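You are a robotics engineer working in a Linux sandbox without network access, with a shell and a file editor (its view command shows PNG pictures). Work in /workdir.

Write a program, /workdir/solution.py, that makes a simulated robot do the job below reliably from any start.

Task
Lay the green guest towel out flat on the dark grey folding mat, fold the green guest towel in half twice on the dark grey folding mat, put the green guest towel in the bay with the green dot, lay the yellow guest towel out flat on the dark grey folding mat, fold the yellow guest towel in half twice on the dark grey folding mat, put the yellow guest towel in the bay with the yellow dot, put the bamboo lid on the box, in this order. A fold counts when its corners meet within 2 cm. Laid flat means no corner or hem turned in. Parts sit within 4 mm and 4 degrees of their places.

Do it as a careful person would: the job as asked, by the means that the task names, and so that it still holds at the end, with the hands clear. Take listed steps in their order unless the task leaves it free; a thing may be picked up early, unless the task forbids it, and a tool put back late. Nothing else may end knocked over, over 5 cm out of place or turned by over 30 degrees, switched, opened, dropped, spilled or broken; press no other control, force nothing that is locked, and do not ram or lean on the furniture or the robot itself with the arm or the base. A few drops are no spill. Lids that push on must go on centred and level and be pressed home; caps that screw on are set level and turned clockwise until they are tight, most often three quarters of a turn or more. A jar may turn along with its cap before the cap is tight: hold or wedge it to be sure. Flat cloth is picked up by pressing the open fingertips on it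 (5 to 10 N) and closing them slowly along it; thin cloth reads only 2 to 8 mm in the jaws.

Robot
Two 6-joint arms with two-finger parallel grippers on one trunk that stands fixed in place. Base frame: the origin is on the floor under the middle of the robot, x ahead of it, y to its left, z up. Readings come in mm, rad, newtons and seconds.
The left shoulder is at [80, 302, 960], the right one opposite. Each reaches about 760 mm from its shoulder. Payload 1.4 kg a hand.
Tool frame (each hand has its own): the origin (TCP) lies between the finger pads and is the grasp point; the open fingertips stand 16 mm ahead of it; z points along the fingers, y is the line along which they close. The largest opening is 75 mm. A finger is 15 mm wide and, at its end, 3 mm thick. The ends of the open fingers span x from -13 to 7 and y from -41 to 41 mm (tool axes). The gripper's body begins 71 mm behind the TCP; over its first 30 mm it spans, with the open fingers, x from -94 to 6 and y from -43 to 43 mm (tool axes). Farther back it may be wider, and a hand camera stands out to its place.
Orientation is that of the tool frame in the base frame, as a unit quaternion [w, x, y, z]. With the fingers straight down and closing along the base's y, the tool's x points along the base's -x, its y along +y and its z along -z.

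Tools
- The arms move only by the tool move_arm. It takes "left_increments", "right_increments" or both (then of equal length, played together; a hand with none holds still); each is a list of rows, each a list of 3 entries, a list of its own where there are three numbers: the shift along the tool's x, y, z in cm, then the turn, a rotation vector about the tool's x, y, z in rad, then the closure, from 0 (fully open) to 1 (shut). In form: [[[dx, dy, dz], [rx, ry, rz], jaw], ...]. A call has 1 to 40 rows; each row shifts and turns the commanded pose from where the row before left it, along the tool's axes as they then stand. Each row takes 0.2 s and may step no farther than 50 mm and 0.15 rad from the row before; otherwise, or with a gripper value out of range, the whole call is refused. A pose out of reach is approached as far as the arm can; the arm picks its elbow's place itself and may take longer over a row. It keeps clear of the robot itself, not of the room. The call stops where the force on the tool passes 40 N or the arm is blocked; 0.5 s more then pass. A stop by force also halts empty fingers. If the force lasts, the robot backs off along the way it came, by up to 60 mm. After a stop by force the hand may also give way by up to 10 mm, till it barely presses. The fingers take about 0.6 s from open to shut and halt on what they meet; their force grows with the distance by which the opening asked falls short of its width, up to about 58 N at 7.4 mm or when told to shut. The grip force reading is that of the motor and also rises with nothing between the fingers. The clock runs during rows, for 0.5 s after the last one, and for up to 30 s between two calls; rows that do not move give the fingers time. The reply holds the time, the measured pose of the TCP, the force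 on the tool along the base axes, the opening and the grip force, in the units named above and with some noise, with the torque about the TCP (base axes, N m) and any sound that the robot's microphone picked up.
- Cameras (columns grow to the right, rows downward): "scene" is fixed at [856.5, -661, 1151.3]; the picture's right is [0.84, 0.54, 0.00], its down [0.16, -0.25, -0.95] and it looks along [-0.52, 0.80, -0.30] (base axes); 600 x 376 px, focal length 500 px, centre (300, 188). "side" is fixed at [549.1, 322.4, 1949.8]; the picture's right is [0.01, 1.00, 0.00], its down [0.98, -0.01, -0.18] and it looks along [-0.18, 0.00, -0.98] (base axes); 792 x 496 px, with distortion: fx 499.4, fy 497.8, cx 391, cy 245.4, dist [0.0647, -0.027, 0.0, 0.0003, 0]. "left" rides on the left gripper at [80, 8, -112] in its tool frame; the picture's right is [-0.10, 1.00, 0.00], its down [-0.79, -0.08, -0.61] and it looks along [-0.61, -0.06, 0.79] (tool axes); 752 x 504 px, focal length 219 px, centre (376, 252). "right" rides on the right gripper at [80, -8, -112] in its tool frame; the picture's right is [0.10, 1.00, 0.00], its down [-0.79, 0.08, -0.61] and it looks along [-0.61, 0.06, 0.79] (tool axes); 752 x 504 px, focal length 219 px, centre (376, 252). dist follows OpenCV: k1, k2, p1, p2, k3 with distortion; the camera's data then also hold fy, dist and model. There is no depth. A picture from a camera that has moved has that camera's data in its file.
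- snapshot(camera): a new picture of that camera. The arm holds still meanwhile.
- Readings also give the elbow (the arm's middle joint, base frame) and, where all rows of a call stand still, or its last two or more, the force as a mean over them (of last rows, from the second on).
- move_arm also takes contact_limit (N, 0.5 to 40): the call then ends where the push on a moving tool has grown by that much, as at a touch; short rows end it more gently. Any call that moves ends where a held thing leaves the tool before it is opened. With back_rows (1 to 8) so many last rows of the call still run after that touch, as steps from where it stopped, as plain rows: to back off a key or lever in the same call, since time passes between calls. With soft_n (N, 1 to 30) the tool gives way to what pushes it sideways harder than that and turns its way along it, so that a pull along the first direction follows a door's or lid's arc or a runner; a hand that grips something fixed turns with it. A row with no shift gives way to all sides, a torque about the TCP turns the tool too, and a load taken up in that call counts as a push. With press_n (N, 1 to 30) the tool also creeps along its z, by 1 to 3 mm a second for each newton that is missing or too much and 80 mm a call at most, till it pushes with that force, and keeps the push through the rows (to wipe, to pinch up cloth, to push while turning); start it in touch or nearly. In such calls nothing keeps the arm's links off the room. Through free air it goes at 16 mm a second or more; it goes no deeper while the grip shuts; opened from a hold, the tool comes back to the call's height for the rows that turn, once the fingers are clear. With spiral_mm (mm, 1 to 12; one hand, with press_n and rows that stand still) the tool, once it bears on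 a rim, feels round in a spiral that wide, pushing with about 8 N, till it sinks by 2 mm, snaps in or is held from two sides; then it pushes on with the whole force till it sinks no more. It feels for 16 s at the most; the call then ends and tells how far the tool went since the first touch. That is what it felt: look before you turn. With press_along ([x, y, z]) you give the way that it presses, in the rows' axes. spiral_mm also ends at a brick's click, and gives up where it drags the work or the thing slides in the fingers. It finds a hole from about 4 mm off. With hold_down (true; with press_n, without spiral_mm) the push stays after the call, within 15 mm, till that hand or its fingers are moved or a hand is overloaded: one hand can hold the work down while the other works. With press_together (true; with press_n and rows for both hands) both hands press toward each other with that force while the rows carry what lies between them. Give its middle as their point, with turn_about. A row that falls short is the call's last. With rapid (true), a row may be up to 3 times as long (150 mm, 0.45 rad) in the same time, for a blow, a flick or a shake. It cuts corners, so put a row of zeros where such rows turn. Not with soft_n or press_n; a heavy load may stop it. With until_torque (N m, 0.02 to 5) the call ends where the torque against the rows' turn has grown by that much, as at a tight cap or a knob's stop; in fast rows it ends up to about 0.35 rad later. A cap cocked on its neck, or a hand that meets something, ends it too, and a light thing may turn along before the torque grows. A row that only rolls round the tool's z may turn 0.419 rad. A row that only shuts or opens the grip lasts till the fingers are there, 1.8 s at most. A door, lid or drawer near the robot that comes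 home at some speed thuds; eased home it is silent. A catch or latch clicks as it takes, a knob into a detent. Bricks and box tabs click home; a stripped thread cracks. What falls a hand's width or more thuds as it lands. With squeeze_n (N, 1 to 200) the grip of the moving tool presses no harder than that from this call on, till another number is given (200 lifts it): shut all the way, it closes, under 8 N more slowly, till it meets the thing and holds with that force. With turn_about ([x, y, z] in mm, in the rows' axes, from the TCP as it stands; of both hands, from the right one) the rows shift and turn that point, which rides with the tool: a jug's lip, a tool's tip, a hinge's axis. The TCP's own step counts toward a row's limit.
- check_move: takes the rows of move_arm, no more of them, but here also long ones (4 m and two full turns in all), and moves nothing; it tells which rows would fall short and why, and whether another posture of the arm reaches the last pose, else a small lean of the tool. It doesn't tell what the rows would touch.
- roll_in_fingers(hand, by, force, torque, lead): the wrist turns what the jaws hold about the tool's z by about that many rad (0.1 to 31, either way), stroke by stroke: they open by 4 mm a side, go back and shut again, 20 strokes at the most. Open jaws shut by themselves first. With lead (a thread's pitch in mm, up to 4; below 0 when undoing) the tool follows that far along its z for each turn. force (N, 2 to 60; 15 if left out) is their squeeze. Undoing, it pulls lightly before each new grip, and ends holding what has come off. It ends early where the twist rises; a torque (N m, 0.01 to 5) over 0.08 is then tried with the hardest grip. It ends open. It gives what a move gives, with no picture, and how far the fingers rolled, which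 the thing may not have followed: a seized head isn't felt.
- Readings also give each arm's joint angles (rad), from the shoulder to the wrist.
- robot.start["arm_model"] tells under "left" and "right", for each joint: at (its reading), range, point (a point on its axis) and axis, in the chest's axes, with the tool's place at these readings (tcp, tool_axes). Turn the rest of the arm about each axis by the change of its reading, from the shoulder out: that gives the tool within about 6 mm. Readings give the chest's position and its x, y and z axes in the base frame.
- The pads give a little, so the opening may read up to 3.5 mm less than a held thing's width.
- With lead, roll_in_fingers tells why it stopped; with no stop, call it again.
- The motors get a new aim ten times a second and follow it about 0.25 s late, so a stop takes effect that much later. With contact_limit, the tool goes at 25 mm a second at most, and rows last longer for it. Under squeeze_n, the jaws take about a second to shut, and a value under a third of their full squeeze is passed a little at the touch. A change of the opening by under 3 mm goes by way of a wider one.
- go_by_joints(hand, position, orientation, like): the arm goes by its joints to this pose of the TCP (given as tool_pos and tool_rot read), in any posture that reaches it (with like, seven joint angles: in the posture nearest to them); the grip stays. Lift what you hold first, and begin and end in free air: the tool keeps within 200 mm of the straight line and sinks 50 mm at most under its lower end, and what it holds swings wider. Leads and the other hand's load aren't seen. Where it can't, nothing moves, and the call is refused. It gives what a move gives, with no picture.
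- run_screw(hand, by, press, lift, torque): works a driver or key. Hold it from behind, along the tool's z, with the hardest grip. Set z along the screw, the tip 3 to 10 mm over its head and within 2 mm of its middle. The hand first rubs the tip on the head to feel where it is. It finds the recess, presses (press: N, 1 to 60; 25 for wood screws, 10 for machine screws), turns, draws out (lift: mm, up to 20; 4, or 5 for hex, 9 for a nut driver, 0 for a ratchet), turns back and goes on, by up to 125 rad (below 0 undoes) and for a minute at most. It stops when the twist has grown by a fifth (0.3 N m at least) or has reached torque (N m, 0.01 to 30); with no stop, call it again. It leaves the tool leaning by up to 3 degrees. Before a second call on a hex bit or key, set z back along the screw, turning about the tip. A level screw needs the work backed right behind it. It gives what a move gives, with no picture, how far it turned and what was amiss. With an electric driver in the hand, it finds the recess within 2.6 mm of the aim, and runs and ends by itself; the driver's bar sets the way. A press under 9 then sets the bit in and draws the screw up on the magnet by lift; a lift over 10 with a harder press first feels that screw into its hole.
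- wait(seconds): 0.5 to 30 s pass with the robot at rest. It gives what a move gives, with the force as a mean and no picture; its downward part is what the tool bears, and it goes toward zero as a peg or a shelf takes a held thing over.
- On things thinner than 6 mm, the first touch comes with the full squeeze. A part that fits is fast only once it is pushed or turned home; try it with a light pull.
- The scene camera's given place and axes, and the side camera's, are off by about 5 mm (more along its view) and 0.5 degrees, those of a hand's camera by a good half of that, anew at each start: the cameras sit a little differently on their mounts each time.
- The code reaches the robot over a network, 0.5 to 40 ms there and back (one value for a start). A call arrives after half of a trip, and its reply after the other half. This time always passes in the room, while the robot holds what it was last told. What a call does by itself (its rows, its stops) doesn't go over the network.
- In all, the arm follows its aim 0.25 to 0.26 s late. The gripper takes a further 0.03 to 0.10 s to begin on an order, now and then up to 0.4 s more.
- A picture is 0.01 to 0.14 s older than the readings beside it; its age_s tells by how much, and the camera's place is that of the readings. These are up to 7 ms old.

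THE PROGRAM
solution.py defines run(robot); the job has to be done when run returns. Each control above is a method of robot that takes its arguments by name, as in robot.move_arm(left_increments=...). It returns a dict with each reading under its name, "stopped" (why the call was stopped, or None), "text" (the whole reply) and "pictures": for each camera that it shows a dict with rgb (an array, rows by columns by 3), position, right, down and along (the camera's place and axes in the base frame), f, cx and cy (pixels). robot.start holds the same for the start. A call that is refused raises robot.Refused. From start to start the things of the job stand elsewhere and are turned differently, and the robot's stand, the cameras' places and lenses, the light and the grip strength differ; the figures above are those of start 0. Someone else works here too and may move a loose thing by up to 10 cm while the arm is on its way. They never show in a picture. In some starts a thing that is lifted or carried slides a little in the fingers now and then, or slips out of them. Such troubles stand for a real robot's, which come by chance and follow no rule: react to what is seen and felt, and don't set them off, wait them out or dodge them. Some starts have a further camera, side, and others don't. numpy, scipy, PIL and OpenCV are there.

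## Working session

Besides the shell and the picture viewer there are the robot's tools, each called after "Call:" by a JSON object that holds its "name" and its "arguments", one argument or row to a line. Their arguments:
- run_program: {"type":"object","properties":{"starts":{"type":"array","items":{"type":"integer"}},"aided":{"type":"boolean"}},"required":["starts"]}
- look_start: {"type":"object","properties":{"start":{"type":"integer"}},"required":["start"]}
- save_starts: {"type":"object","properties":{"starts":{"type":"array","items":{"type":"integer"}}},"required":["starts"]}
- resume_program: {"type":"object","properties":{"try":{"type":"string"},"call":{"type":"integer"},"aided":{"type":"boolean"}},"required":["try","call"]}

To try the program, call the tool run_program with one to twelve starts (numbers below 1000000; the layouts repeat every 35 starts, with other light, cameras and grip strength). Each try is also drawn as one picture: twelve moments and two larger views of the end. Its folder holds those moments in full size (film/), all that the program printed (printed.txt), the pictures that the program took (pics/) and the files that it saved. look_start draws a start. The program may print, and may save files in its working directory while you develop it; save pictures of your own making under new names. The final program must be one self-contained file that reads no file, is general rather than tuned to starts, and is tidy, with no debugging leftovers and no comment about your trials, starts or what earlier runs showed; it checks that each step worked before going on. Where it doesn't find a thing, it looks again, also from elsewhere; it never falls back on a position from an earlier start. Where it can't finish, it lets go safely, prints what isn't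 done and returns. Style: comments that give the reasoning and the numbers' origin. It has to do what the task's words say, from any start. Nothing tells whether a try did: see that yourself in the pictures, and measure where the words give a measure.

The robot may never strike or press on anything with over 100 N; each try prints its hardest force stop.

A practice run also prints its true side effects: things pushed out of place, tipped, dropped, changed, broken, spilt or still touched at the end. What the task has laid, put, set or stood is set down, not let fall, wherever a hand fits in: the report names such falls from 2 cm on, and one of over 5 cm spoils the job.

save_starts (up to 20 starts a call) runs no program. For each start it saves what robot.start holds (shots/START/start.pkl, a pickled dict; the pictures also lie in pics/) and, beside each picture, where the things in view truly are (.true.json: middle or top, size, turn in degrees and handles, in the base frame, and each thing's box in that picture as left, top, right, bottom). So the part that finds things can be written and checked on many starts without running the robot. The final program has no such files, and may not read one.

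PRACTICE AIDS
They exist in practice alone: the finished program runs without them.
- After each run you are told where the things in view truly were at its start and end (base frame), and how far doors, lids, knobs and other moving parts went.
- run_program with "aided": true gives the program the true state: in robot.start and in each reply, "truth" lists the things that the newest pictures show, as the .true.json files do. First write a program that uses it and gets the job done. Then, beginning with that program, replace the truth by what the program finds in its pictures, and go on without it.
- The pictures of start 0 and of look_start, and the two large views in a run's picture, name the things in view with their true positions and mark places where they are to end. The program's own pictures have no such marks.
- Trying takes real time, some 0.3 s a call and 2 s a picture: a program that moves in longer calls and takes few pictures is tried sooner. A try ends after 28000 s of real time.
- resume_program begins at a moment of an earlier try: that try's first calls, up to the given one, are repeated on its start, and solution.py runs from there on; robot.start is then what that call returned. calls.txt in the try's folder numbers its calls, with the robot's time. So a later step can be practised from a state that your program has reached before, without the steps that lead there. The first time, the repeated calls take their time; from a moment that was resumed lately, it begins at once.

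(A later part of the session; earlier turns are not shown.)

```bash
cd /workdir; for s in 1 9; do echo == $s; cut -c1-190 runs/031_start$s/log.txt | grep -v '^\[.*\] *taut' | head -90; done
```

```text
== 1
[0/0.0] depth 50.0
[57/18.5] mat [3.0, 1.0] 0.0 work [-40.0, 95.0] 0 towel box [-0.3, 1.1] 0.01 lid [0.3, 2.2] -0.29 fits [225, 221, 133, 170, 197, 171, 94, 86, 199, 229]
[57/18.5]    work [-40.0, 95.0]
[105/39.8]    pinch ('r', 6.6, 5.1)
[141/50.1] SHAPE 1 #35 green area 0.44 whole open 0.43 top 794
[141/50.1]    choice 0.6 c2:34 c3:22
[178/65.1]    pinch ('l', 7.5, 12.8) ('r', 8.4, 12.5)
[237/83.5] SHAPE 2 #52 green area 1.03 whole open 0.99 top 752 sides [255, 252, 246, 244] diag 354 351
[281/98.8]    pinch ('l', 6.3, 6.3) ('r', 7.5, 10.1)
[284/98.8]    pinched: corners along closing line [-99, -102, 103, 102] miss [0, 1] [-2, -3]
[323/110.2] FOLD1 #68 green size [128.1, 254.2] excess 5.15 area 0.527 yaw 0
[323/110.2]    F1 n [-2, -5, 3, 4] e [129, -127, -129, 127] z [10, 4, 9, 16] xy 257 3d 257 0.51 764
[350/121.1]    pinch ('l', 9.0, 51.0)
[351/121.1]    pinched: corners along closing line [102, -91, -85, 102] miss [-3, -1]
[398/136.1] FOLD2 #83 green size [133.2, 126.5] excess 5.67 area 0.271 yaw 2
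[398/136.1]    F2 n [-3, -14, 7, 10] e [-2, -14, 2, 14] z [3, 17, 15, 3] xy 37 3d 40 0.27 775
[398/136.1]    stow 0.01 [0.0, 0.0, -1.0] [0.0, 0.0, -1.0]
[427/146.5]    pinch ('l', 14.1, 49.6)
[443/149.9]    over bay #91 n [-7, 1, 11, -6] e [0, -12, 3, 9] z [111, 138, 132, 94] xy 22 3d 49 0.15 918
[475/159.1]    stowed #97 n [-2, -9, 6, 5] e [-1, -12, 1, 12] z [9, 18, 21, 9] xy 29 3d 30 0.26 781
[475/159.1]    off bay [-3.7, -0.1]
[476/159.1]    work [-40.0, 85.0]
[487/164.9] SHAPE 3 #103 yellow area 0.29 PART open 0.31 top 797
[487/164.9]    choice 0.03 c1:41 h2:33
[536/180.8]    pinch ('l', 5.7, 36.8) ('r', 8.1, 48.1)
[608/198.4] SHAPE 4 #119 yellow area 0.42 whole open 0.41 top 776
[608/198.4]    choice 0.04 c1:24 c3:56
[667/217.1]    pinch ('l', 5.4, 51.3) ('r', 6.0, 50.7)
[742/235.9] SHAPE 5 #138 yellow area 0.50 whole open 0.5 top 769
[742/235.9]    choice 0.21 c2:31 h1:61
[773/247.2]    pinch ('l', 6.9, 37.0) ('r', 4.8, 33.4)
[835/262.4] SHAPE 6 #153 yellow area 0.45 whole open 0.44 top 784
[835/262.4]    choice 0.09 c1:70 h2:32
[835/262.4]    choice 0.04 c1:70
[861/271.9]    pinch ('l', 8.7, 34.3)
[909/284.9] SHAPE 7 #168 yellow area 0.27 whole open 0.28 top 807
[909/284.9]    choice 0.15 c2:23 c1:53
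[909/284.9]    choice 0.1 c1:24 c3:53
[909/284.9]    choice 0.1 c1:24 h1:56
[909/284.9]    choice 0.09 c1:53 c1:24
[910/284.9]    choice 0.06 c2:23 c3:53
[910/284.9]    choice 0.05 c1:24
[952/295.7]    pinch ('l', 8.1, 39.4)
[1008/308.9] SHAPE 8 #180 yellow area 0.25 whole open 0.25 top 811
[1008/308.9]    choice 0.04 c3:32
[1043/322.9]    pinch ('r', 4.2, 50.6)
[1083/334.4] SHAPE 9 #191 yellow area 0.48 whole open 0.48 top 777
[1083/334.4]    choice 0.18 c2:74 h0:36
[1116/345.2]    pinch ('l', 6.6, 30.2) ('r', 7.5, 39.1)
[1179/360.4] SHAPE 10 #206 yellow area 0.47 whole open 0.44 top 778
[1179/360.4]    choice 0.11 c1:78 c2:19
[1179/360.4]    choice 0.11 c0:69 c1:78
[1225/377.3]    pinch ('l', 6.9, 35.1) ('r', 6.6, 28.1)
[1288/393.2] SHAPE 11 #222 yellow area 0.57 whole open 0.54 top 772
[1288/393.2]    choice 0.35 c2:28 c0:19
[1301/400.6] #227 L 8 [408, 83, 758] F [-5.5, 3.1, 16.5] w 24.6 0.1 R 8 [462, -131, 760] F [-0.7, -0.6, 7.3] w 24.6 0.1 stopped in row 3 (left hand): the force on the tool passed its limit a
[1322/406.4]    closing a move ended early: stopped in row 3 (left hand): the force on the tool passed its limit at 40 N (the readings are from after the stop); the commanded pose is now the
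[1335/409.4]    pinch ('l', 2.7, 50.9) ('r', 5.4, 9.7)
[1382/423.6]    trouble the yellow towel does not lie flat
[1389/427.6] SHAPE 12 #244 yellow area 0.62 whole open 0.59 top 772
[1389/427.6]    choice 0.49 c2:33 c0:20
[1409/436.3]    pinch ('l', 4.2, 49.2) ('r', 4.8, 33.0)
[1460/451.1] SHAPE 13 #260 yellow area 0.60 whole open 0.57 top 768
[1460/451.1]    choice 0.16 c0:17 h2:63
[1488/461.1]    pinch ('l', 4.5, 41.3) ('r', 4.2, 51.1)
[1546/476.4] SHAPE 14 #275 yellow area 0.96 whole open 0.92 top 770
[1546/476.4]    choice 0.33 c3:38 c0:34
[1552/482.1] #276 L 18 [290, -88, 832] F [0.0, -1.8, 0.2] w 54.6 0.1 R 18 [495, -92, 830] F [-0.5, -0.5, -0.3] w 55.2 0.0 right hand out of reach, approached as far as the arm can: row 17 (r
[1554/483.1]    pinch ('l', 54.6, 0.0) ('r', 55.2, 0.0)
[1554/483.1]    trouble a move ended early: out of reach
[1556/484.8] #279 L 3 [290, -88, 831] F [0.4, -0.4, 0.6] w 54.6 0.2 R 3 [501, -92, 839] F [0.0, 0.5, 0.4] w 55.2 0.1 left hand out of reach, approached as far as the arm can: row 1 (row 1: t
[1563/489.8] SHAPE 15 #283 yellow area 0.95 whole open 0.92 top 770
[1563/489.8]    choice 0.42 c0:35 c1:30
[1589/500.7]    pinch ('l', 3.3, 51.3) ('r', 4.5, 50.7)
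[1646/516.2] SHAPE 16 #298 yellow area 0.91 whole open 0.85 top 767 sides [256, 242, 242, 221] diag 330 349
[1666/527.8] SHAPE 17 #308 yellow area 0.94 whole open 0.87 top 767 sides [257, 247, 252, 224] diag 344 350
[1683/538.8] SHAPE 18 #317 yellow area 0.94 whole open 0.88 top 758 sides [241, 256, 227, 257] diag 348 347
[1706/551.3] SHAPE 19 #328 yellow area 0.92 PART open 0.87 top 757
[1706/551.3]    choice 0.31 c3:33
[1726/561.0]    pinch ('r', 3.9, 48.1)
[1757/572.5] SHAPE 20 #339 yellow area 0.67 whole open 0.65 top 766
[1757/572.5]    choice 0.7 c1:29 h0:44
[1757/572.5]    choice 0.12 c1:29
[1777/582.0]    pinch ('r', 4.2, 34.1)
[1810/591.0]    trouble the yellow towel does not lie flat
[1813/593.3] GAVE UP the yellow towel is not folded and in its bay
== 9
[0/0.0] depth 35.0
[55/17.9] mat [1.0, 3.0] 0.0 work [0.0, 105.0] 0 towel box [-0.8, 1.4] 0.07 lid [-370.0, -41.0] 80.0 fits [203, 196, 86, 158, 178, 158, 75, 89, 181, 193]
[55/17.9]    work [0.0, 85.0]
[77/27.8] SHAPE 1 #27 green area 0.44 whole open 0.43 top 792
[77/27.8]    choice 0.35 c2:33 c3:19
[91/34.6] #32 L 8 [567, 61, 762] F [-1.0, 0.1, 10.3] w 35.1 0.1 R 8 [439, -84, 752] F [-6.9, -4.5, 17.7] w 34.8 0.0 stopped in row 2 (right hand): the force on the tool passed its limit at 4
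[108/40.4]    closing a move ended early: stopped in row 2 (right hand): the force on the tool passed its limit at 40 N (the readings are from after the stop); the commanded pose is now the 
[117/43.0]    pinch ('l', 0.0, 43.7) ('r', 4.2, 6.1)
[117/43.0]    trouble the towel is not in the fingers
[130/49.0] SHAPE 2 #41 green area 0.44 whole open 0.44 top 790
[130/49.0]    choice 0.35 c2:29 c3:28
[146/57.2] #46 L 8 [563, 63, 762] F [-1.9, 0.9, 9.3] w 17.7 0.0 R 8 [442, -82, 753] F [-8.0, -4.3, 18.2] w 16.9 0.1 stopped in row 4 (right hand): the held thing left the tool; the commanded
[166/62.9]    closing a move ended early: stopped in row 4 (right hand): the held thing left the tool; the commanded pose is now the measured one
[176/65.6]    pinch ('l', 4.2, 56.9) ('r', 3.1, 13.3)
[238/84.5] SHAPE 3 #61 green area 0.99 whole open 0.94 top 756
[238/84.5]    choice 0.21 c2:36 h1:28
[287/105.2]    pinch ('l', 4.4, 56.0) ('r', 4.7, 51.6)
[350/122.4] SHAPE 4 #75 green area 0.98 whole open 0.93 top 768 sides [243, 252, 259, 235] diag 354 345
[373/133.5] SHAPE 5 #86 green area 1.02 PART open 0.97 top 752
[373/133.5]    choice 0.55 c1:34 c2:40
[394/142.6]    pinch ('l', 4.4, 43.4) ('r', 3.9, 57.0)
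[443/158.1] SHAPE 6 #102 green area 0.99 whole open 0.96 top 758 sides [248, 250, 258, 246] diag 348 360
[477/172.7]    pinch ('l', 4.4, 47.0) ('r', 4.2, 56.7)
[481/172.7]    pinched: corners along closing line [101, -98, -105, 96] miss [2, 0] [0, 1]
[526/184.8] FOLD1 #122 green size [129.3, 247.6] excess 6.38 area 0.519 yaw 1
[526/184.8]    F1 n [0, 1, 0, -1] e [128, 129, -129, -128] z [9, 3, 10, 16] xy 257 3d 257 0.49 768
[553/194.8]    pinch ('l', 8.1, 53.9)
[555/194.8]    pinched: corners along closing line [83, 89, -101, -101] miss [-1, 0]
[597/205.2] FOLD2 #137 green size [130.9, 127.9] excess 3.43 area 0.271 yaw 9
[597/205.2]    F2 n [10, -4, -5, -2] e [14, -7, -7, -1] z [8, 6, 12, 20] xy 25 3d 26 0.27 777
[597/205.2]    stow 0.24 [0.0, -0.2, -1.0] [0.0, -0.2, -1.0]
[633/214.8]    pinch ('l', 15.1, 56.8)
[653/218.6]    over bay #144 n [-17, 3, 5, 10] e [8, -5, -6, 2] z [92, 116, 125, 134] xy 28 3d 50 0.15 912
[687/228.2]    stowed #151 n [7, -3, -3, -1] e [12, -5, -6, 0] z [12, 11, 17, 25] xy 21 3d 21 0.25 784
[687/228.2]    off bay [7.8, -7.3]
[688/228.2]    work [0.0, 85.0]
[695/232.7] SHAPE 7 #154 yellow area 0.61 whole open 0.58 top 785
[695/232.7]    choice 0.27 c0:237 h1:141
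[695/232.7]    choice 0.26 c1:155 h1:156
[695/232.7]    choice 0.21 c1:101 h1:117
[695/232.7]    choice 0.12 c0:193 h1:91
[696/232.7]    choice 0.06 c0:237
[709/244.5]    pinch ('r', 0.0, 41.9)
[709/244.5]    trouble the towel is not in the fingers
[718/250.6] SHAPE 8 #166 yellow area 0.61 whole open 0.58 top 785
[718/250.6]    choice 0.28 c0:237 h1:141
[718/250.6]    choice 0.26 c1:155 h1:156
[718/250.6]    choice 0.19 c1:101 h1:114
[718/250.6]    choice 0.1 c0:192 h1:90
[718/250.6]    choice 0.07 c0:237
[733/262.4]    pinch ('r', 0.0, 43.8)
[733/262.4]    trouble the towel is not in the fingers
[744/268.5] SHAPE 9 #178 yellow area 0.61 whole open 0.58 top 785
[744/268.5]    choice 0.27 c1:154 h1:156
[744/268.5]    choice 0.21 c0:236 h1:141
[744/268.5]    choice 0.09 c0:192 h1:90
[744/268.5]    choice 0.09 c1:101 h1:155
[744/268.5]    choice 0.06 c0:236
[756/278.9]    pinch ('r', 0.0, 39.5)
[756/278.9]    trouble the towel is not in the fingers
[766/285.0] SHAPE 10 #189 yellow area 0.61 whole open 0.58 top 785
[766/285.0]    choice 0.31 c1:155 h1:156
[766/285.0]    choice 0.24 c1:100 h1:116
[766/285.0]    choice 0.23 c0:237 h1:141
[766/285.0]    choice 0.12 c1:155 h1:97
[766/285.0]    choice 0.08 c1:100 h1:155
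[766/285.0]    choice 0.07 c0:193 h1:93
[766/285.0]    choice 0.06 c0:237
[780/296.0]    pinch ('r', 0.0, 38.5)
[780/296.0]    trouble the towel is not in the fingers
[789/302.2] SHAPE 11 #201 yellow area 0.61 whole open 0.58 top 785
[789/302.2]    choice 0.3 c0:238 h1:142
[789/302.2]    choice 0.22 c1:100 h1:117
[790/302.2]    choice 0.17 c1:154 h1:156
[790/302.2]    choice 0.15 c1:154 h1:97
[790/302.2]    choice 0.09 c1:100 h1:155
[790/302.2]    choice 0.09 c0:194 h1:94
[790/302.2]    choice 0.04 c0:238
[801/312.2]    pinch ('r', 0.0, 43.7)
[801/312.2]    trouble the towel is not in the fingers
[809/318.3] SHAPE 12 #211 yellow area 0.61 whole open 0.58 top 785
[809/318.3]    choice 0.33 c0:237 h1:141
[810/318.3]    choice 0.3 c1:99 h1:117
[810/318.3]    choice 0.19 c1:154 h1:156
[810/318.3]    choice 0.15 c1:154 h1:97
[810/318.3]    choice 0.12 c0:193 h1:95
[810/318.3]    choice 0.1 c1:99 h1:155
[810/318.3]    choice 0.09 c0:237
[823/329.1]    pinch ('r', 0.0, 41.5)
[823/329.1]    trouble the towel is not in the fingers
```

```bash
cd /workdir; for s in 2 3 5 7 11 14 15 19 20 24; do echo == $s; grep -E 'mat \[|SHAPE|trouble|stopped|GAVE' runs/031_start$s/log.txt | sed -E 's/^\[[0-9]+\/([0-9]+)\.[0-9]\]/\1/; s/L [0-9]+ \[.*stopped/stopped/; s/fits.*//; s/whole //; s/SHAPE //' | cut -c1-110 | tr '\n' ';'; echo; done
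```

```text
== 2
17 mat [5.0, -7.0] 0.0 work [0.0, 5.0] 0 towel box [-0.1, 1.5] 0.03 lid [-0.3, 2.1] 0.49 ;47 1 #35 green area 0.46 open 0.44 top 792;76 2 #50 green area 0.96 open 0.91 top 767 sides [255, 251, 245, 220] diag 346 341;86 3 #58 green area 1.05 open 1.0 top 749 sides [257, 255, 250, 255] diag 359 360;171 4 #116 yellow area 0.28 PART open 0.33 top 801;204 5 #131 yellow area 0.46 open 0.47 top 780;237 6 #147 yellow area 0.51 open 0.49 top 770;243 #151 stopped in row 3 (left hand): the force on the tool passed its limit at 40 N (the readings are from a;244    trouble a move ended early: stopped in row 3 (left hand): the force on the tool passed its limit at 40 ;248 7 #157 yellow area 0.51 open 0.49 top 769;251    trouble a move ended early: out of reach;255 8 #164 yellow area 0.51 open 0.49 top 769;260 #167 stopped in row 3 (left hand): the force on the tool passed its limit at 46 N (the readings are from a;261    trouble a move ended early: stopped in row 3 (left hand): the force on the tool passed its limit at 46 ;265 9 #173 yellow area 0.52 open 0.5 top 769;270 #176 stopped in row 3 (left hand): the force on the tool passed its limit at 40 N (the readings are from a;271    trouble a move ended early: stopped in row 3 (left hand): the force on the tool passed its limit at 40 ;276 10 #182 yellow area 0.52 open 0.5 top 769;280 #185 stopped in row 3 (left hand): the force on the tool passed its limit at 41 N (the readings are from a;281    trouble a move ended early: stopped in row 3 (left hand): the force on the tool passed its limit at 41 ;286 11 #191 yellow area 0.52 open 0.5 top 769;294 #197 stopped in row 5 (left hand): the force on the tool passed its limit at 40 N (the readings are from a;300    closing a move ended early: stopped in row 5 (left hand): the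 force on the tool passed its limit at 40 ;319 12 #211 yellow area 0.50 open 0.49 top 771;340    trouble the yellow towel does not lie flat;344 13 #228 yellow area 0.48 open 0.46 top 769;347    trouble a move ended early: out of reach;351 14 #235 yellow area 0.48 open 0.46 top 769;358 #239 stopped in row 5 (left hand): the force on the tool passed its limit at 40 N (the readings are from a;363    closing a move ended early: stopped in row 5 (left hand): the force on the tool passed its limit at 40 ;382 15 #253 yellow area 0.47 open 0.45 top 772;402 16 #264 yellow area 0.34 open 0.32 top 785;410 #268 stopped in row 4 (left hand): the force on the tool passed its limit at 40 N (the readings are from a;411    closing a move ended early: stopped in row 4 (left hand): the force on the tool passed its limit at 40 ;438 17 #285 yellow area 0.34 open 0.33 top 781;447 #290 stopped in row 4 (right hand): the held thing left the tool; the commanded pose is now the measured o;453    closing a move ended early: stopped in row 4 (right hand): the held thing left the tool; the commanded ;474 18 #307 yellow area 0.29 open 0.29 top 788;483 #311 stopped in row 4 (right hand): the held thing left the tool; the commanded pose is now the measured o;485    closing a move ended early: stopped in row 4 (right hand): the held thing left the tool; the commanded ;512 19 #328 yellow area 0.33 open 0.32 top 775;539 20 #344 yellow area 0.48 open 0.46 top 769;565 21 #355 yellow area 0.44 open 0.42 top 788;591    trouble the yellow towel does not lie flat;594 GAVE UP the yellow towel is not folded and in its bay;
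== 3
18 mat [3.0, -11.0] 0.0 work [-40.0, 105.0] 0 towel box [-0.4, 2.1] 0.07 lid [1.0, 1.9] 0.06 ;50 1 #35 green area 0.44 open 0.42 top 794;88 2 #52 green area 1.01 open 0.95 top 759 sides [255, 248, 247, 238] diag 347 352;98 3 #61 green area 1.06 open 1.0 top 754 sides [255, 256, 253, 256] diag 362 359;183 4 #115 yellow area 0.29 PART open 0.31 top 787;197    trouble a move ended early: out of reach;204 5 #132 yellow area 0.25 open 0.27 top 793;209    trouble a move ended early: out of reach;211 #136 stopped in row 1 (left hand): the arm was blocked (arm near the other arm); the commanded pose is now;215 6 #140 yellow area 0.25 open 0.27 top 793;252 7 #155 yellow area 0.41 open 0.4 top 785;277 8 #169 yellow area 0.60 open 0.58 top 774;281    trouble a move ended early: out of reach;286 9 #176 yellow area 0.59 open 0.58 top 774;289    trouble a move ended early: out of reach;293 10 #183 yellow area 0.59 open 0.58 top 774;298    trouble a move ended early: out of reach;302 11 #190 yellow area 0.59 open 0.58 top 774;306    trouble a move ended early: out of reach;310 12 #197 yellow area 0.59 open 0.58 top 774;314    trouble a move ended early: out of reach;316    trouble the yellow towel does not lie flat;320 13 #206 yellow area 0.59 open 0.58 top 774;323 #207 stopped in row 8 (left hand): the arm was blocked (arm near the other arm); the commanded pose is now;324    trouble a move ended early: stopped in row 8 (left hand): the arm was blocked (arm near the other arm);;328 14 #213 yellow area 0.59 open 0.58 top 774;330 #214 stopped in row 9 (left hand): the arm was blocked (arm near the other arm); the commanded pose is now;331    trouble a move ended early: stopped in row 9 (left hand): the arm was blocked (arm near the other arm);;336 15 #220 yellow area 0.59 open 0.58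 top 774;339    trouble a move ended early: out of reach;343 16 #227 yellow area 0.59 open 0.58 top 774;348    trouble a move ended early: out of reach;352 17 #234 yellow area 0.59 open 0.58 top 774;356    trouble a move ended early: out of reach;360 18 #241 yellow area 0.59 open 0.58 top 774;369    trouble a move ended early: out of reach;374 19 #248 yellow area 0.59 open 0.58 top 774;382    trouble a move ended early: out of reach;388 20 #255 yellow area 0.59 open 0.58 top 774;393    trouble a move ended early: out of reach;398 21 #262 yellow area 0.59 open 0.58 top 774;402    trouble a move ended early: out of reach;404    trouble the yellow towel does not lie flat;406 GAVE UP the yellow towel is not folded and in its bay;
== 5
18 mat [9.0, -9.0] -1.5 work [0.0, 65.0] 0 towel box [-0.8, 1.0] 0.11 lid [0.6, 1.2] 0.32 ;47 1 #33 green area 0.43 open 0.41 top 795;81 2 #48 green area 0.96 open 0.9 top 771;87    trouble a move ended early: out of reach;89 #52 stopped in row 2 (left hand): the arm was blocked (arm near the other arm); the commanded pose is now t;93 3 #56 green area 0.95 open 0.9 top 771;124 4 #72 green area 0.91 open 0.89 top 767;152 5 #87 green area 0.81 open 0.78 top 763;155    trouble a move ended early: out of reach;159 6 #94 green area 0.82 open 0.78 top 763;163    trouble a move ended early: out of reach;167 7 #101 green area 0.82 open 0.78 top 763;171    trouble a move ended early: out of reach;175 8 #108 green area 0.82 open 0.78 top 763;178    trouble a move ended early: out of reach;182 9 #115 green area 0.82 open 0.78 top 763;204    trouble the green towel does not lie flat;210    trouble the towel clings to the right hand;222 10 #143 green area 0.83 open 0.79 top 775;252 11 #159 green area 0.98 open 0.93 top 761 sides [243, 245, 258, 223] diag 332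 354;262 12 #167 green area 1.03 open 0.98 top 757;286 13 #183 green area 0.92 open 0.89 top 771;316 14 #199 green area 1.01 open 0.98 top 752 sides [258, 251, 251, 250] diag 357 358;390 15 #247 yellow area 0.35 open 0.35 top 787;421 16 #263 yellow area 0.39 open 0.4 top 775;441 17 #274 yellow area 0.34 open 0.33 top 786;464 18 #285 yellow area 0.39 open 0.37 top 803;474 #290 stopped in row 4 (left hand): the held thing left the tool; the commanded pose is now the measured on;476    closing a move ended early: stopped in row 4 (left hand): the held thing left the tool; the commanded p;495 19 #303 yellow area 0.34 open 0.33 top 794;522 20 #318 yellow area 0.39 open 0.39 top 771;551 21 #337 yellow area 0.39 open 0.4 top 782;577 22 #352 yellow area 0.48 open 0.47 top 783;613 23 #371 yellow area 0.48 open 0.45 top 784;628    trouble the towel is not in the fingers;632    trouble the yellow towel does not lie flat;637 24 #385 yellow area 0.47 open 0.45 top 784;642    trouble a move ended early: out of reach;647 25 #392 yellow area 0.47 open 0.45 top 784;652    trouble a move ended early: out of reach;657 26 #399 yellow area 0.47 open 0.45 top 784;662    trouble a move ended early: out of reach;667 27 #406 yellow area 0.47 open 0.45 top 784;672    trouble a move ended early: out of reach;677 28 #413 yellow area 0.47 open 0.45 top 784;681    trouble a move ended early: out of reach;686 29 #420 yellow area 0.47 open 0.45 top 784;691    trouble a move ended early: out of reach;696 30 #427 yellow area 0.47 open 0.45 top 784;701    trouble a move ended early: out of reach;705 31 #434 yellow area 0.47 open 0.45 top 784;711    trouble a move ended early: out of reach;715 32 #441 yellow area 0.47 open 0.45 top 784;726 #445 stopped in row 3 (right hand): the force on the tool passed its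 limit at 40 N (the readings are from ;727    closing a move ended early: stopped in row 3 (right hand): the force on the tool passed its limit at 40;744    trouble the yellow towel does not lie flat;747 GAVE UP the yellow towel is not folded and in its bay;
== 7
19 mat [3.0, -7.0] 0.0 work [-40.0, 5.0] 0 towel box [-0.2, 1.5] 0.02 lid [-0.7, 0.9] -0.51 ;45 1 #35 green area 0.20 PART open 0.23 top 829;74 2 #51 green area 0.32 PART open 0.33 top 790;81    trouble the left hand would hit something;89 3 #63 green area 0.33 PART open 0.34 top 790;96    trouble the left hand would hit something;104 4 #74 green area 0.33 PART open 0.34 top 790;111    trouble a move ended early: out of reach;119 5 #86 green area 0.35 PART open 0.36 top 790;141 6 #97 green area 0.51 open 0.5 top 781;173 7 #114 green area 0.99 open 0.94 top 755 sides [258, 249, 246, 246] diag 356 352;256 8 #168 yellow area 0.23 PART open 0.28 top 807;286 9 #187 yellow area 0.43 open 0.42 top 775;290    trouble a move ended early: out of reach;294 10 #194 yellow area 0.43 open 0.42 top 775;299 #197 stopped in row 3 (left hand): the force on the tool passed its limit at 43 N (the readings are from a;300    trouble a move ended early: stopped in row 3 (left hand): the force on the tool passed its limit at 43 ;305 11 #203 yellow area 0.43 open 0.42 top 774;308    trouble a move ended early: out of reach;312 12 #210 yellow area 0.43 open 0.42 top 774;316    trouble a move ended early: out of reach;320 13 #217 yellow area 0.43 open 0.42 top 774;323    trouble a move ended early: out of reach;327 14 #224 yellow area 0.43 open 0.42 top 774;330    trouble a move ended early: out of reach;335 15 #231 yellow area 0.43 open 0.42 top 774;338    trouble a move ended early: out of reach;342 16 #238 yellow area 0.42 open 0.42 top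 774;345    trouble a move ended early: out of reach;347    trouble the yellow towel does not lie flat;352 17 #247 yellow area 0.43 open 0.42 top 774;354 #248 stopped in row 7 (left hand): the arm was blocked (arm near the other arm); the commanded pose is now;355    trouble a move ended early: stopped in row 7 (left hand): the arm was blocked (arm near the other arm);;359 18 #254 yellow area 0.43 open 0.42 top 774;362 #255 stopped in row 7 (left hand): the arm was blocked (arm near the other arm); the commanded pose is now;363    trouble a move ended early: stopped in row 7 (left hand): the arm was blocked (arm near the other arm);;366 19 #261 yellow area 0.43 open 0.42 top 774;370    trouble a move ended early: out of reach;374 20 #268 yellow area 0.43 open 0.42 top 774;377    trouble a move ended early: out of reach;381 21 #275 yellow area 0.43 open 0.42 top 774;385    trouble a move ended early: out of reach;389 22 #282 yellow area 0.43 open 0.42 top 774;412 23 #293 yellow area 0.42 open 0.43 top 778;444 24 #309 yellow area 0.74 open 0.7 top 779;473 25 #326 yellow area 0.98 open 0.94 top 756 sides [245, 243, 256, 249] diag 351 351;
== 11
18 mat [7.0, 3.0] 0.0 work [40.0, 105.0] 0 towel box [-1.0, 1.6] 0.04 lid [0.7, 0.4] -0.33 ;47 1 #32 green area 0.46 open 0.44 top 792;54 #37 stopped in row 2 (right hand): the force on the tool passed its limit at 40 N (the readings are from af;59    closing a move ended early: stopped in row 2 (right hand): the force on the tool passed its limit at 40 ;75    trouble the left hand would hit something;82    trouble the towel clings to the right hand;95 2 #64 green area 0.88 open 0.83 top 768;125 3 #81 green area 1.01 open 0.95 top 761;150 4 #97 green area 0.99 open 0.94 top 759 sides [258, 240, 247, 250] diag 354 350;161 5 #106 green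 area 1.05 open 0.98 top 746 sides [258, 252, 255, 252] diag 357 363;240 6 #157 yellow area 0.33 PART open 0.35 top 793;276 7 #171 yellow area 0.64 open 0.62 top 768;291    trouble the towel is not in the fingers;292 #178 stopped in row 1 (right hand): the held thing left the tool; the commanded pose is now the measured o;298 8 #184 yellow area 0.59 open 0.58 top 770;302    trouble a move ended early: out of reach;307 9 #191 yellow area 0.59 open 0.58 top 770;311    trouble a move ended early: out of reach;316 10 #198 yellow area 0.59 open 0.58 top 770;321    trouble a move ended early: out of reach;325 11 #205 yellow area 0.59 open 0.58 top 770;330    trouble a move ended early: out of reach;335 12 #212 yellow area 0.59 open 0.58 top 770;339    trouble a move ended early: out of reach;344 13 #219 yellow area 0.59 open 0.58 top 770;348    trouble a move ended early: out of reach;353 14 #226 yellow area 0.59 open 0.58 top 770;389    trouble the yellow towel does not lie flat;394 15 #245 yellow area 0.95 open 0.88 top 767 sides [255, 253, 226, 251] diag 354 342;420 16 #262 yellow area 1.00 open 0.95 top 751 sides [248, 252, 256, 249] diag 353 358;517 #333 R 24 [375, -315, 818] F [-0.1, 0.5, -0.7] w 0.0 43.5 stopped in row 12 (right hand): the held thing l;518 GAVE UP a move ended early: stopped in row 12 (right hand): the held thing left the tool; the commanded po;
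== 14
18 mat [3.0, -3.0] -1.5 work [40.0, 5.0] 0 towel box [-0.7, 1.7] 0.13 lid [-0.5, 0.9] -0.15 ;41 1 #32 green area 0.25 open 0.26 top 816;70 2 #47 green area 0.27 open 0.27 top 798;92 3 #59 green area 0.29 open 0.3 top 818;99    trouble a move ended early: out of reach;104 4 #68 green area 0.30 open 0.3 top 789;137 5 #83 green area 0.45 open 0.45 top 785;167 6 #104 green area 0.76 open 0.74 top 771;173    trouble a move ended early: out of reach;175 #108 stopped in row 1 (left hand): the arm was blocked (arm near the other arm); the commanded pose is now;178 7 #112 green area 0.77 open 0.74 top 771;178    trouble no free way for the arms;183 8 #117 green area 0.77 open 0.74 top 771;213 9 #133 green area 0.95 open 0.91 top 769 sides [259, 242, 190, 260] diag 315 354;223    trouble the green towel does not lie flat;230 10 #147 green area 1.05 PART open 1.0 top 750;254 11 #163 green area 1.02 open 0.96 top 754 sides [250, 248, 259, 252] diag 357 357;341 12 #215 yellow area 0.34 open 0.35 top 796;372 13 #234 yellow area 0.47 open 0.46 top 775;393 14 #245 yellow area 0.39 open 0.38 top 779;424 15 #261 yellow area 0.50 open 0.51 top 778;454 16 #277 yellow area 0.48 open 0.48 top 774;461 #282 stopped in row 1 (right hand): the force on the tool passed its limit at 40 N (the readings are from ;467    closing a move ended early: stopped in row 1 (right hand): the force on the tool passed its limit at 40;485 17 #296 yellow area 0.74 open 0.72 top 773;512 18 #312 yellow area 0.95 open 0.88 top 776 sides [259, 225, 230, 254] diag 354 329;523 19 #321 yellow area 0.99 open 0.93 top 766 sides [258, 249, 227, 254] diag 350 349;533 20 #329 yellow area 0.99 open 0.93 top 767 sides [257, 255, 226, 253] diag 349 351;542    trouble the yellow towel does not lie flat;546 21 #340 yellow area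 1.01 open 0.96 top 767 sides [257, 256, 229, 254] diag 358 346;557 22 #349 yellow area 1.01 open 0.96 top 766 sides [258, 259, 228, 256] diag 354 353;561    trouble a move ended early: out of reach;566 23 #356 yellow area 1.01 open 0.96 top 766 sides [258, 258, 227, 256] diag 353 353;570    trouble a move ended early: out of reach;575 24 #363 yellow area 1.01 open 0.96 top 766 sides [258, 258, 226, 256] diag 353 353;579    trouble a move ended early: out of reach;583 25 #370 yellow area 1.01 open 0.96 top 766 sides [257, 259, 227, 256] diag 354 353;613 26 #387 yellow area 1.00 open 0.95 top 760;621    trouble a move ended early: out of reach;625 27 #394 yellow area 1.00 open 0.95 top 760;631 #398 stopped in row 2 (right hand): the force on the tool passed its limit at 40 N (the readings are from ;637    closing a move ended early: stopped in row 2 (right hand): the force on the tool passed its limit at 40;656 28 #413 yellow area 0.99 open 0.95 top 750 sides [244, 250, 255, 246] diag 350 354;
== 15
17 mat [3.0, -5.0] 1.5 work [40.0, 45.0] 0 towel box [-1.0, 1.5] 0.07 lid [-0.3, 2.3] 0.04 ;40 1 #32 green area 0.44 open 0.44 top 793;73 2 #49 green area 1.01 open 0.97 top 751 sides [255, 250, 245, 248] diag 356 350;153 3 #104 yellow area 0.23 PART open 0.26 top 805;180 4 #116 yellow area 0.33 open 0.32 top 794;207 5 #128 yellow area 0.35 open 0.34 top 799;239 6 #148 yellow area 0.57 open 0.54 top 815;267 7 #166 yellow area 0.99 open 0.96 top 754 sides [244, 244, 255, 251] diag 359 344;277 8 #175 yellow area 1.02 open 0.98 top 751 sides [253, 246, 255, 255] diag 360 354;414 GAVE UP a move ended early: out of reach;
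== 19
18 mat [3.0, -5.0] -1.5 work [-40.0, 55.0] 0 towel box [-0.3, 1.2] 0.03 lid [0.1, 0.9] -0.34 ;42 1 #32 green area 0.27 open 0.28 top 807;51 #38 stopped in row 4 (right hand): the held thing left the tool; the commanded pose is now the measured one;53    closing a move ended early: stopped in row 4 (right hand): the held thing left the tool; the commanded p;76 2 #55 green area 0.51 open 0.48 top 783;101 3 #70 green area 0.95 open 0.91 top 762;134 4 #86 green area 0.97 open 0.93 top 762 sides [235, 231, 256, 246] diag 350 334;145 5 #96 green area 1.06 open 1.0 top 749 sides [255, 256, 256, 253] diag 359 363;224 6 #155 yellow area 0.30 PART open 0.32 top 793;246 7 #167 yellow area 0.30 open 0.3 top 793;278 8 #185 yellow area 0.34 open 0.33 top 804;307 9 #205 yellow area 0.53 open 0.53 top 791;333    trouble a move ended early: out of reach;340 10 #228 yellow area 0.99 open 0.95 top 750 sides [254, 247, 244, 250] diag 352 352;
== 20
18 mat [5.0, -3.0] 0.0 work [-40.0, 95.0] 0 towel box [0.1, 1.9] 0.03 lid [0.8, 0.7] -0.29 ;43 1 #33 green area 0.43 open 0.42 top 794;69 2 #49 green area 0.60 open 0.58 top 785;73    trouble a move ended early: out of reach;77 3 #56 green area 0.60 open 0.58 top 785;107 4 #74 green area 0.93 open 0.87 top 765;124    trouble a move ended early: out of reach;130 5 #87 green area 0.96 open 0.89 top 761 sides [252, 227, 256, 231] diag 345 339;142 6 #98 green area 0.95 open 0.89 top 756 sides [255, 238, 258, 226] diag 338 354;153 7 #107 green area 0.95 open 0.9 top 757 sides [257, 234, 259, 226] diag 343 348;163 8 #116 green area 0.94 open 0.89 top 757 sides [257, 228, 259, 225] diag 344 343;174 9 #125 green area 0.96 open 0.9 top 756 sides [258, 237, 257, 230] diag 340 355;198    trouble the green towel does not lie flat;203 10 #142 green area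 0.89 open 0.88 top 767;210    trouble a move ended early: out of reach;215 11 #149 green area 0.90 open 0.88 top 767 sides [189, 245, 261, 242] diag 344 315;227 12 #160 green area 0.93 PART open 0.88 top 765;257 13 #176 green area 0.91 open 0.86 top 764;287 14 #193 green area 1.02 open 0.97 top 751 sides [245, 253, 256, 255] diag 359 355;362 15 #248 yellow area 0.32 open 0.33 top 797;388 16 #263 yellow area 0.32 open 0.33 top 788;413 17 #278 yellow area 0.63 open 0.6 top 778;443 18 #295 yellow area 1.01 open 0.96 top 749 sides [246, 252, 255, 249] diag 354 354;
== 24
18 mat [-5.0, -1.0] 0.0 work [-40.0, 105.0] 0 towel box [-0.4, 1.0] -0.02 lid [-0.3, 1.5] -0.26 ;49 1 #35 green area 0.40 open 0.4 top 795;75 2 #47 green area 0.63 open 0.62 top 766;110 3 #65 green area 0.60 open 0.56 top 780;134 4 #79 green area 0.93 open 0.89 top 769;167 5 #95 green area 1.00 open 0.95 top 757 sides [241, 242, 257, 246] diag 356 342;177 6 #104 green area 1.03 open 0.99 top 748 sides [244, 255, 254, 254] diag 355 358;267 7 #162 yellow area 0.31 PART open 0.34 top 777;297 8 #174 yellow area 0.49 open 0.48 top 781;306 #179 stopped in row 5 (left hand): the force on the tool passed its limit at 40 N (the readings are from a;307    closing a move ended early: stopped in row 5 (left hand): the force on the tool passed its limit at 40 ;310    trouble the towel is not in the fingers;316 9 #188 yellow area 0.46 open 0.46 top 780;346    trouble the towel clings to the right hand;359 10 #214 yellow area 0.73 open 0.71 top 781;391 11 #232 yellow area 1.01 open 0.97 top 751 sides [256, 247, 247, 246] diag 350 354;
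```

```bash
cd /workdir; head -c 1500 runs/031_start3/calls.txt; echo; grep -h 'out of reach, app' runs/031_*/log.txt | sed -E 's/F \[[^]]*\]//g; s/w [0-9.]+ [0-9.]+//g' | cut -c1-250 | awk 'NR%3==0' | head -30; ls runs/031_start3 | grep -v png
```

```text
1 2.2 s move_arm
2 2.2 s snapshot
3 2.3 s snapshot
4 8.6 s move_arm
5 8.6 s snapshot
6 8.8 s snapshot
7 11.7 s move_arm
8 11.7 s snapshot
9 11.8 s snapshot
10 14.1 s move_arm
11 14.1 s snapshot
12 14.3 s snapshot
13 16.8 s move_arm
14 16.8 s snapshot
15 16.9 s snapshot
16 18.8 s move_arm
17 18.8 s snapshot
18 18.9 s snapshot
19 23.5 s move_arm
20 23.5 s snapshot
21 23.6 s snapshot
22 25.2 s move_arm
23 25.2 s snapshot
24 25.4 s snapshot
25 29.1 s move_arm
26 30.1 s move_arm
27 31.2 s move_arm
28 38.7 s move_arm
29 39.6 s move_arm
30 46.0 s move_arm
31 47.1 s move_arm
32 48.4 s move_arm
33 50.4 s move_arm
34 50.4 s snapshot
35 50.5 s snapshot
36 53.7 s move_arm
37 54.6 s move_arm
38 55.3 s move_arm
39 56.5 s move_arm
40 69.2 s move_arm
41 70.1 s move_arm
42 71.0 s move_arm
43 74.2 s move_arm
44 75.1 s move_arm
45 76.0 s move_arm
46 77.0 s move_arm
47 81.8 s move_arm
48 83.8 s move_arm
49 85.2 s move_arm
50 88.6 s move_arm
51 88.6 s snapshot
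52 88.7 s snapshot
53 91.2 s move_arm
54 92.1 s move_arm
55 92.8 s move_arm
56 93.9 s move_arm
57 95.2 s move_arm
58 96.6 s move_arm
59 98.7 s move_arm
60 98.7 s snapshot
61 98.9 s snapshot
62 102.7 s move_arm
63 102.7 s snapshot
64 102.8 s snapshot
65 103.9 s move_arm
66 104.6 s move_arm
67 105.3 s move_arm
68 106.0 s move_arm
69 106.9 s move_arm
70 108.0 s move_arm
71 115.5 s move_arm
72 116.4 s move_arm
73 116.4 s snapshot
74 116.6 s snapshot
75 122.1 s move_arm
76 123.2 s move_arm
77 124.5 s move_arm
78 127.7 s move_arm
79 127.7 s snaps
[962/301.8] #185 L 10 [485, -72, 857]   R 10 [350, -114, 834]   left hand out of reach, approached as far as the arm can: row 9 (row 9: the arm would meet the other arm; short by 27.0 mm and 0.035 rad) right hand out of reach, approached as far as th
[999/329.4] #206 L 11 [492, -76, 851]   R 11 [358, -111, 832]   left hand out of reach, approached as far as the arm can: row 10 (row 10: the arm would meet the other arm; short by 18.0 mm and 0.017 rad)
[362/98.0] #62 L 3 [284, 138, 777]   R 3 [410, 90, 789]   right hand out of reach, approached as far as the arm can: row 1 (row 1: the arm would meet the other arm; short by 20.0 mm and 0.035 rad)
[1936/560.7] #350 L 10 [345, 102, 838]   R 10 [533, 58, 846]   left hand out of reach, approached as far as the arm can: row 9 (row 9: the arm would meet the other arm; short by 9.0 mm and 0.017 rad) right hand out of reach, approached as far as the 
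[2117/620.1] #388 L 33 [307, -92, 836]   R 33 [372, -256, 938]   right hand out of reach, approached as far as the arm can: row 22 (row 22: the arm would meet the other arm; short by 9.0 mm and 0.052 rad)
[757/250.9] #158 L 7 [302, 100, 831]   R 7 [268, -67, 847]   right hand out of reach, approached as far as the arm can: row 6 (row 6: the arm would meet the other arm; short by 17.0 mm and 0.035 rad)
[382/123.2] #80 L 2 [377, -117, 830]   R 2 [549, -100, 828]   left hand out of reach, approached as far as the arm can: row 2 (row 2: the arm would meet the other arm; short by 14.0 mm and 0.0 rad)
[610/201.2] #128 L 5 [377, -232, 827]   R 5 [563, -228, 838]   left hand out of reach, approached as far as the arm can: row 2 (row 2: the arm would meet the other arm; short by 7.0 mm and 0.0 rad)
[892/280.4] #170 L 10 [528, -41, 870]   R 10 [366, -99, 856]   left hand out of reach, approached as far as the arm can: row 8 (row 8: the arm would meet the other arm; short by 20.0 mm and 0.035 rad)
[925/305.1] #191 L 9 [544, -46, 864]   R 9 [372, -101, 860]   left hand out of reach, approached as far as the arm can: row 7 (row 7: the arm would meet the other arm; short by 4.0 mm and 0.0 rad)
[960/330.9] #214 L 9 [532, -36, 872]   R 9 [376, -107, 872]   left hand out of reach, approached as far as the arm can: row 8 (row 8: the arm would meet the other arm; short by 31.0 mm and 0.052 rad) right hand out of reach, approached as far as the 
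[996/355.2] #235 L 9 [537, -44, 865]   R 9 [372, -102, 856]   left hand out of reach, approached as far as the arm can: row 7 (row 7: the arm would meet the other arm; short by 10.0 mm and 0.017 rad)
[1046/392.5] #256 L 14 [560, -62, 844]   R 14 [410, -89, 841]   left hand out of reach, approached as far as the arm can: row 13 (row 13: the arm would meet the other arm; short by 13.0 mm and 0.017 rad) right hand out of reach, approached as far as 
[266/89.0] #52 L 3 [534, 110, 850]   R 3 [332, 91, 850]   left hand out of reach, approached as far as the arm can: row 1 (row 1: the arm would meet the other arm; short by 11.0 mm and 0.0 rad) right hand out of reach, approached as far as the arm ca
[500/170.3] #102 L 9 [477, 47, 908]   R 9 [348, -32, 890]   left hand out of reach, approached as far as the arm can: row 6 (row 6: the arm would meet the other arm; short by 40.0 mm and 0.07 rad)
[2021/650.8] #393 L 12 [532, 13, 857]   R 12 [383, -37, 853]   left hand out of reach, approached as far as the arm can: row 10 (row 10: the arm would meet the other arm; short by 4.0 mm and 0.0 rad)
[2058/680.4] #414 L 12 [528, 20, 862]   R 12 [386, -37, 856]   left hand out of reach, approached as far as the arm can: row 10 (row 10: the arm would meet the other arm; short by 14.0 mm and 0.017 rad)
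[2095/709.6] #435 L 12 [532, 15, 858]   R 12 [385, -38, 854]   left hand out of reach, approached as far as the arm can: row 10 (row 10: the arm would meet the other arm; short by 6.0 mm and 0.0 rad)
[1014/307.7] #204 L 7 [325, 93, 837]   R 7 [315, -57, 843]   left hand out of reach, approached as far as the arm can: row 6 (row 6: the arm would meet the other arm; short by 11.0 mm and 0.017 rad) right hand out of reach, approached as far as the a
[1046/329.9] #225 L 7 [322, 94, 858]   R 7 [317, -56, 846]   left hand out of reach, approached as far as the arm can: row 6 (row 6: the arm would meet the other arm; short by 27.0 mm and 0.052 rad) right hand out of reach, approached as far as the a
[1079/354.5] #248 L 7 [322, 96, 868]   R 7 [312, -58, 866]   left hand out of reach, approached as far as the arm can: row 6 (row 6: the arm would meet the other arm; short by 11.0 mm and 0.017 rad) right hand out of reach, approached as far as the a
[1110/376.6] #269 L 7 [320, 96, 852]   R 7 [316, -56, 846]   left hand out of reach, approached as far as the arm can: row 6 (row 6: the arm would meet the other arm; short by 23.0 mm and 0.052 rad) right hand out of reach, approached as far as the a
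calls.txt
film
folds.pkl
log.txt
pics
printed.txt
shapes.pkl
shots.pkl
solution.py
states.pkl
```

```bash
cd /workdir; grep -h 'force on the tool passed' runs/031_*/log.txt | grep '#' | cut -c1-175
```

```text
[1301/400.6] #227 L 8 [408, 83, 758] F [-5.5, 3.1, 16.5] w 24.6 0.1 R 8 [462, -131, 760] F [-0.7, -0.6, 7.3] w 24.6 0.1 stopped in row 3 (left hand): the force on the tool pas
[134/54.1] #37 L 8 [486, 44, 765] F [-0.6, 0.3, 9.1] w 34.8 0.1 R 8 [367, -100, 765] F [-9.4, -5.9, 25.7] w 35.1 0.1 stopped in row 2 (right hand): the force on the tool passe
[1635/461.3] #282 L 8 [280, 34, 765] F [-0.9, 2.2, 9.8] w 44.8 0.2 R 8 [260, -131, 760] F [-8.2, -4.7, 26.2] w 49.0 0.1 stopped in row 1 (right hand): the force on the tool pa
[2138/631.3] #398 L 8 [308, 111, 762] F [-0.5, 0.6, 9.2] w 35.1 0.1 R 8 [296, -96, 760] F [-8.2, -7.2, 28.5] w 36.2 0.0 stopped in row 2 (right hand): the force on the tool pa
[743/243.1] #151 L 3 [283, 109, 766] F [0.0, 0.1, 1.1] w 54.9 0.0 R 3 [273, -87, 770] F [-0.8, 0.0, -0.3] w 54.6 0.3 stopped in row 3 (left hand): the force on the tool passed
[772/260.6] #167 L 3 [283, 110, 765] F [-1.5, 0.3, 3.6] w 54.9 0.1 R 3 [269, -90, 764] F [-0.1, -0.9, 1.0] w 54.9 0.1 stopped in row 3 (left hand): the force on the tool passe
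[790/270.6] #176 L 3 [285, 108, 765] F [-0.5, 0.6, 0.0] w 55.2 0.1 R 3 [270, -91, 768] F [0.6, -0.2, 0.3] w 55.2 0.1 stopped in row 3 (left hand): the force on the tool passed
[811/280.9] #185 L 3 [282, 110, 765] F [-2.3, 1.1, 5.5] w 55.2 0.0 R 3 [270, -90, 764] F [-0.2, 0.4, 1.7] w 54.9 0.0 stopped in row 3 (left hand): the force on the tool passed
[840/294.8] #197 L 8 [290, 110, 766] F [-10.6, 8.9, 29.7] w 9.0 0.7 R 8 [263, -79, 764] F [-0.9, -0.2, 12.7] w 8.1 10.1 stopped in row 5 (left hand): the force on the tool pas
[1068/358.1] #239 L 8 [278, 103, 764] F [-4.1, 3.4, 20.4] w 8.7 0.2 R 8 [292, -71, 763] F [-1.9, -1.7, 13.0] w 7.4 19.4 stopped in row 5 (left hand): the force on the tool pas
[1231/410.4] #268 L 8 [349, 44, 766] F [-7.2, 7.6, 23.8] w 18.3 0.2 R 8 [410, -51, 772] F [-1.2, -1.0, 12.0] w 17.4 8.6 stopped in row 4 (left hand): the force on the tool pas
[922/306.6] #179 L 8 [377, -8, 754] F [-5.6, 5.5, 17.6] w 9.5 0.1 R 8 [541, -64, 766] F [-0.7, -0.6, 10.5] w 8.9 8.6 stopped in row 5 (left hand): the force on the tool passed
[2139/726.6] #445 L 8 [468, 75, 771] F [-1.1, 0.8, 9.6] w 27.0 0.4 R 8 [395, -48, 768] F [-5.8, -4.4, 18.6] w 27.6 0.2 stopped in row 3 (right hand): the force on the tool pas
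[996/299.7] #197 L 3 [306, 103, 766] F [-0.6, 0.6, 1.5] w 55.0 0.0 R 3 [408, 46, 772] F [1.2, 0.6, 0.2] w 55.0 0.1 stopped in row 3 (left hand): the force on the tool passed i
[91/34.6] #32 L 8 [567, 61, 762] F [-1.0, 0.1, 10.3] w 35.1 0.1 R 8 [439, -84, 752] F [-6.9, -4.5, 17.7] w 34.8 0.0 stopped in row 2 (right hand): the force on the tool passed
[843/343.9] #227 R 8 [268, -395, 769] F [-2.2, 0.4, 21.8] w 0.0 0.1 stopped in row 6 (right hand): the force on the tool passed its limit at 40 N (the readings are from after 
[912/398.7] #264 R 8 [263, -465, 771] F [-1.8, 2.8, 22.6] w 30.9 0.1 stopped in row 3 (right hand): the force on the tool passed its limit at 40 N (the readings are from after
[1031/483.4] #321 R 8 [266, -395, 769] F [-1.5, 1.3, 22.2] w 18.2 0.0 stopped in row 4 (right hand): the force on the tool passed its limit at 40 N (the readings are from afte
```

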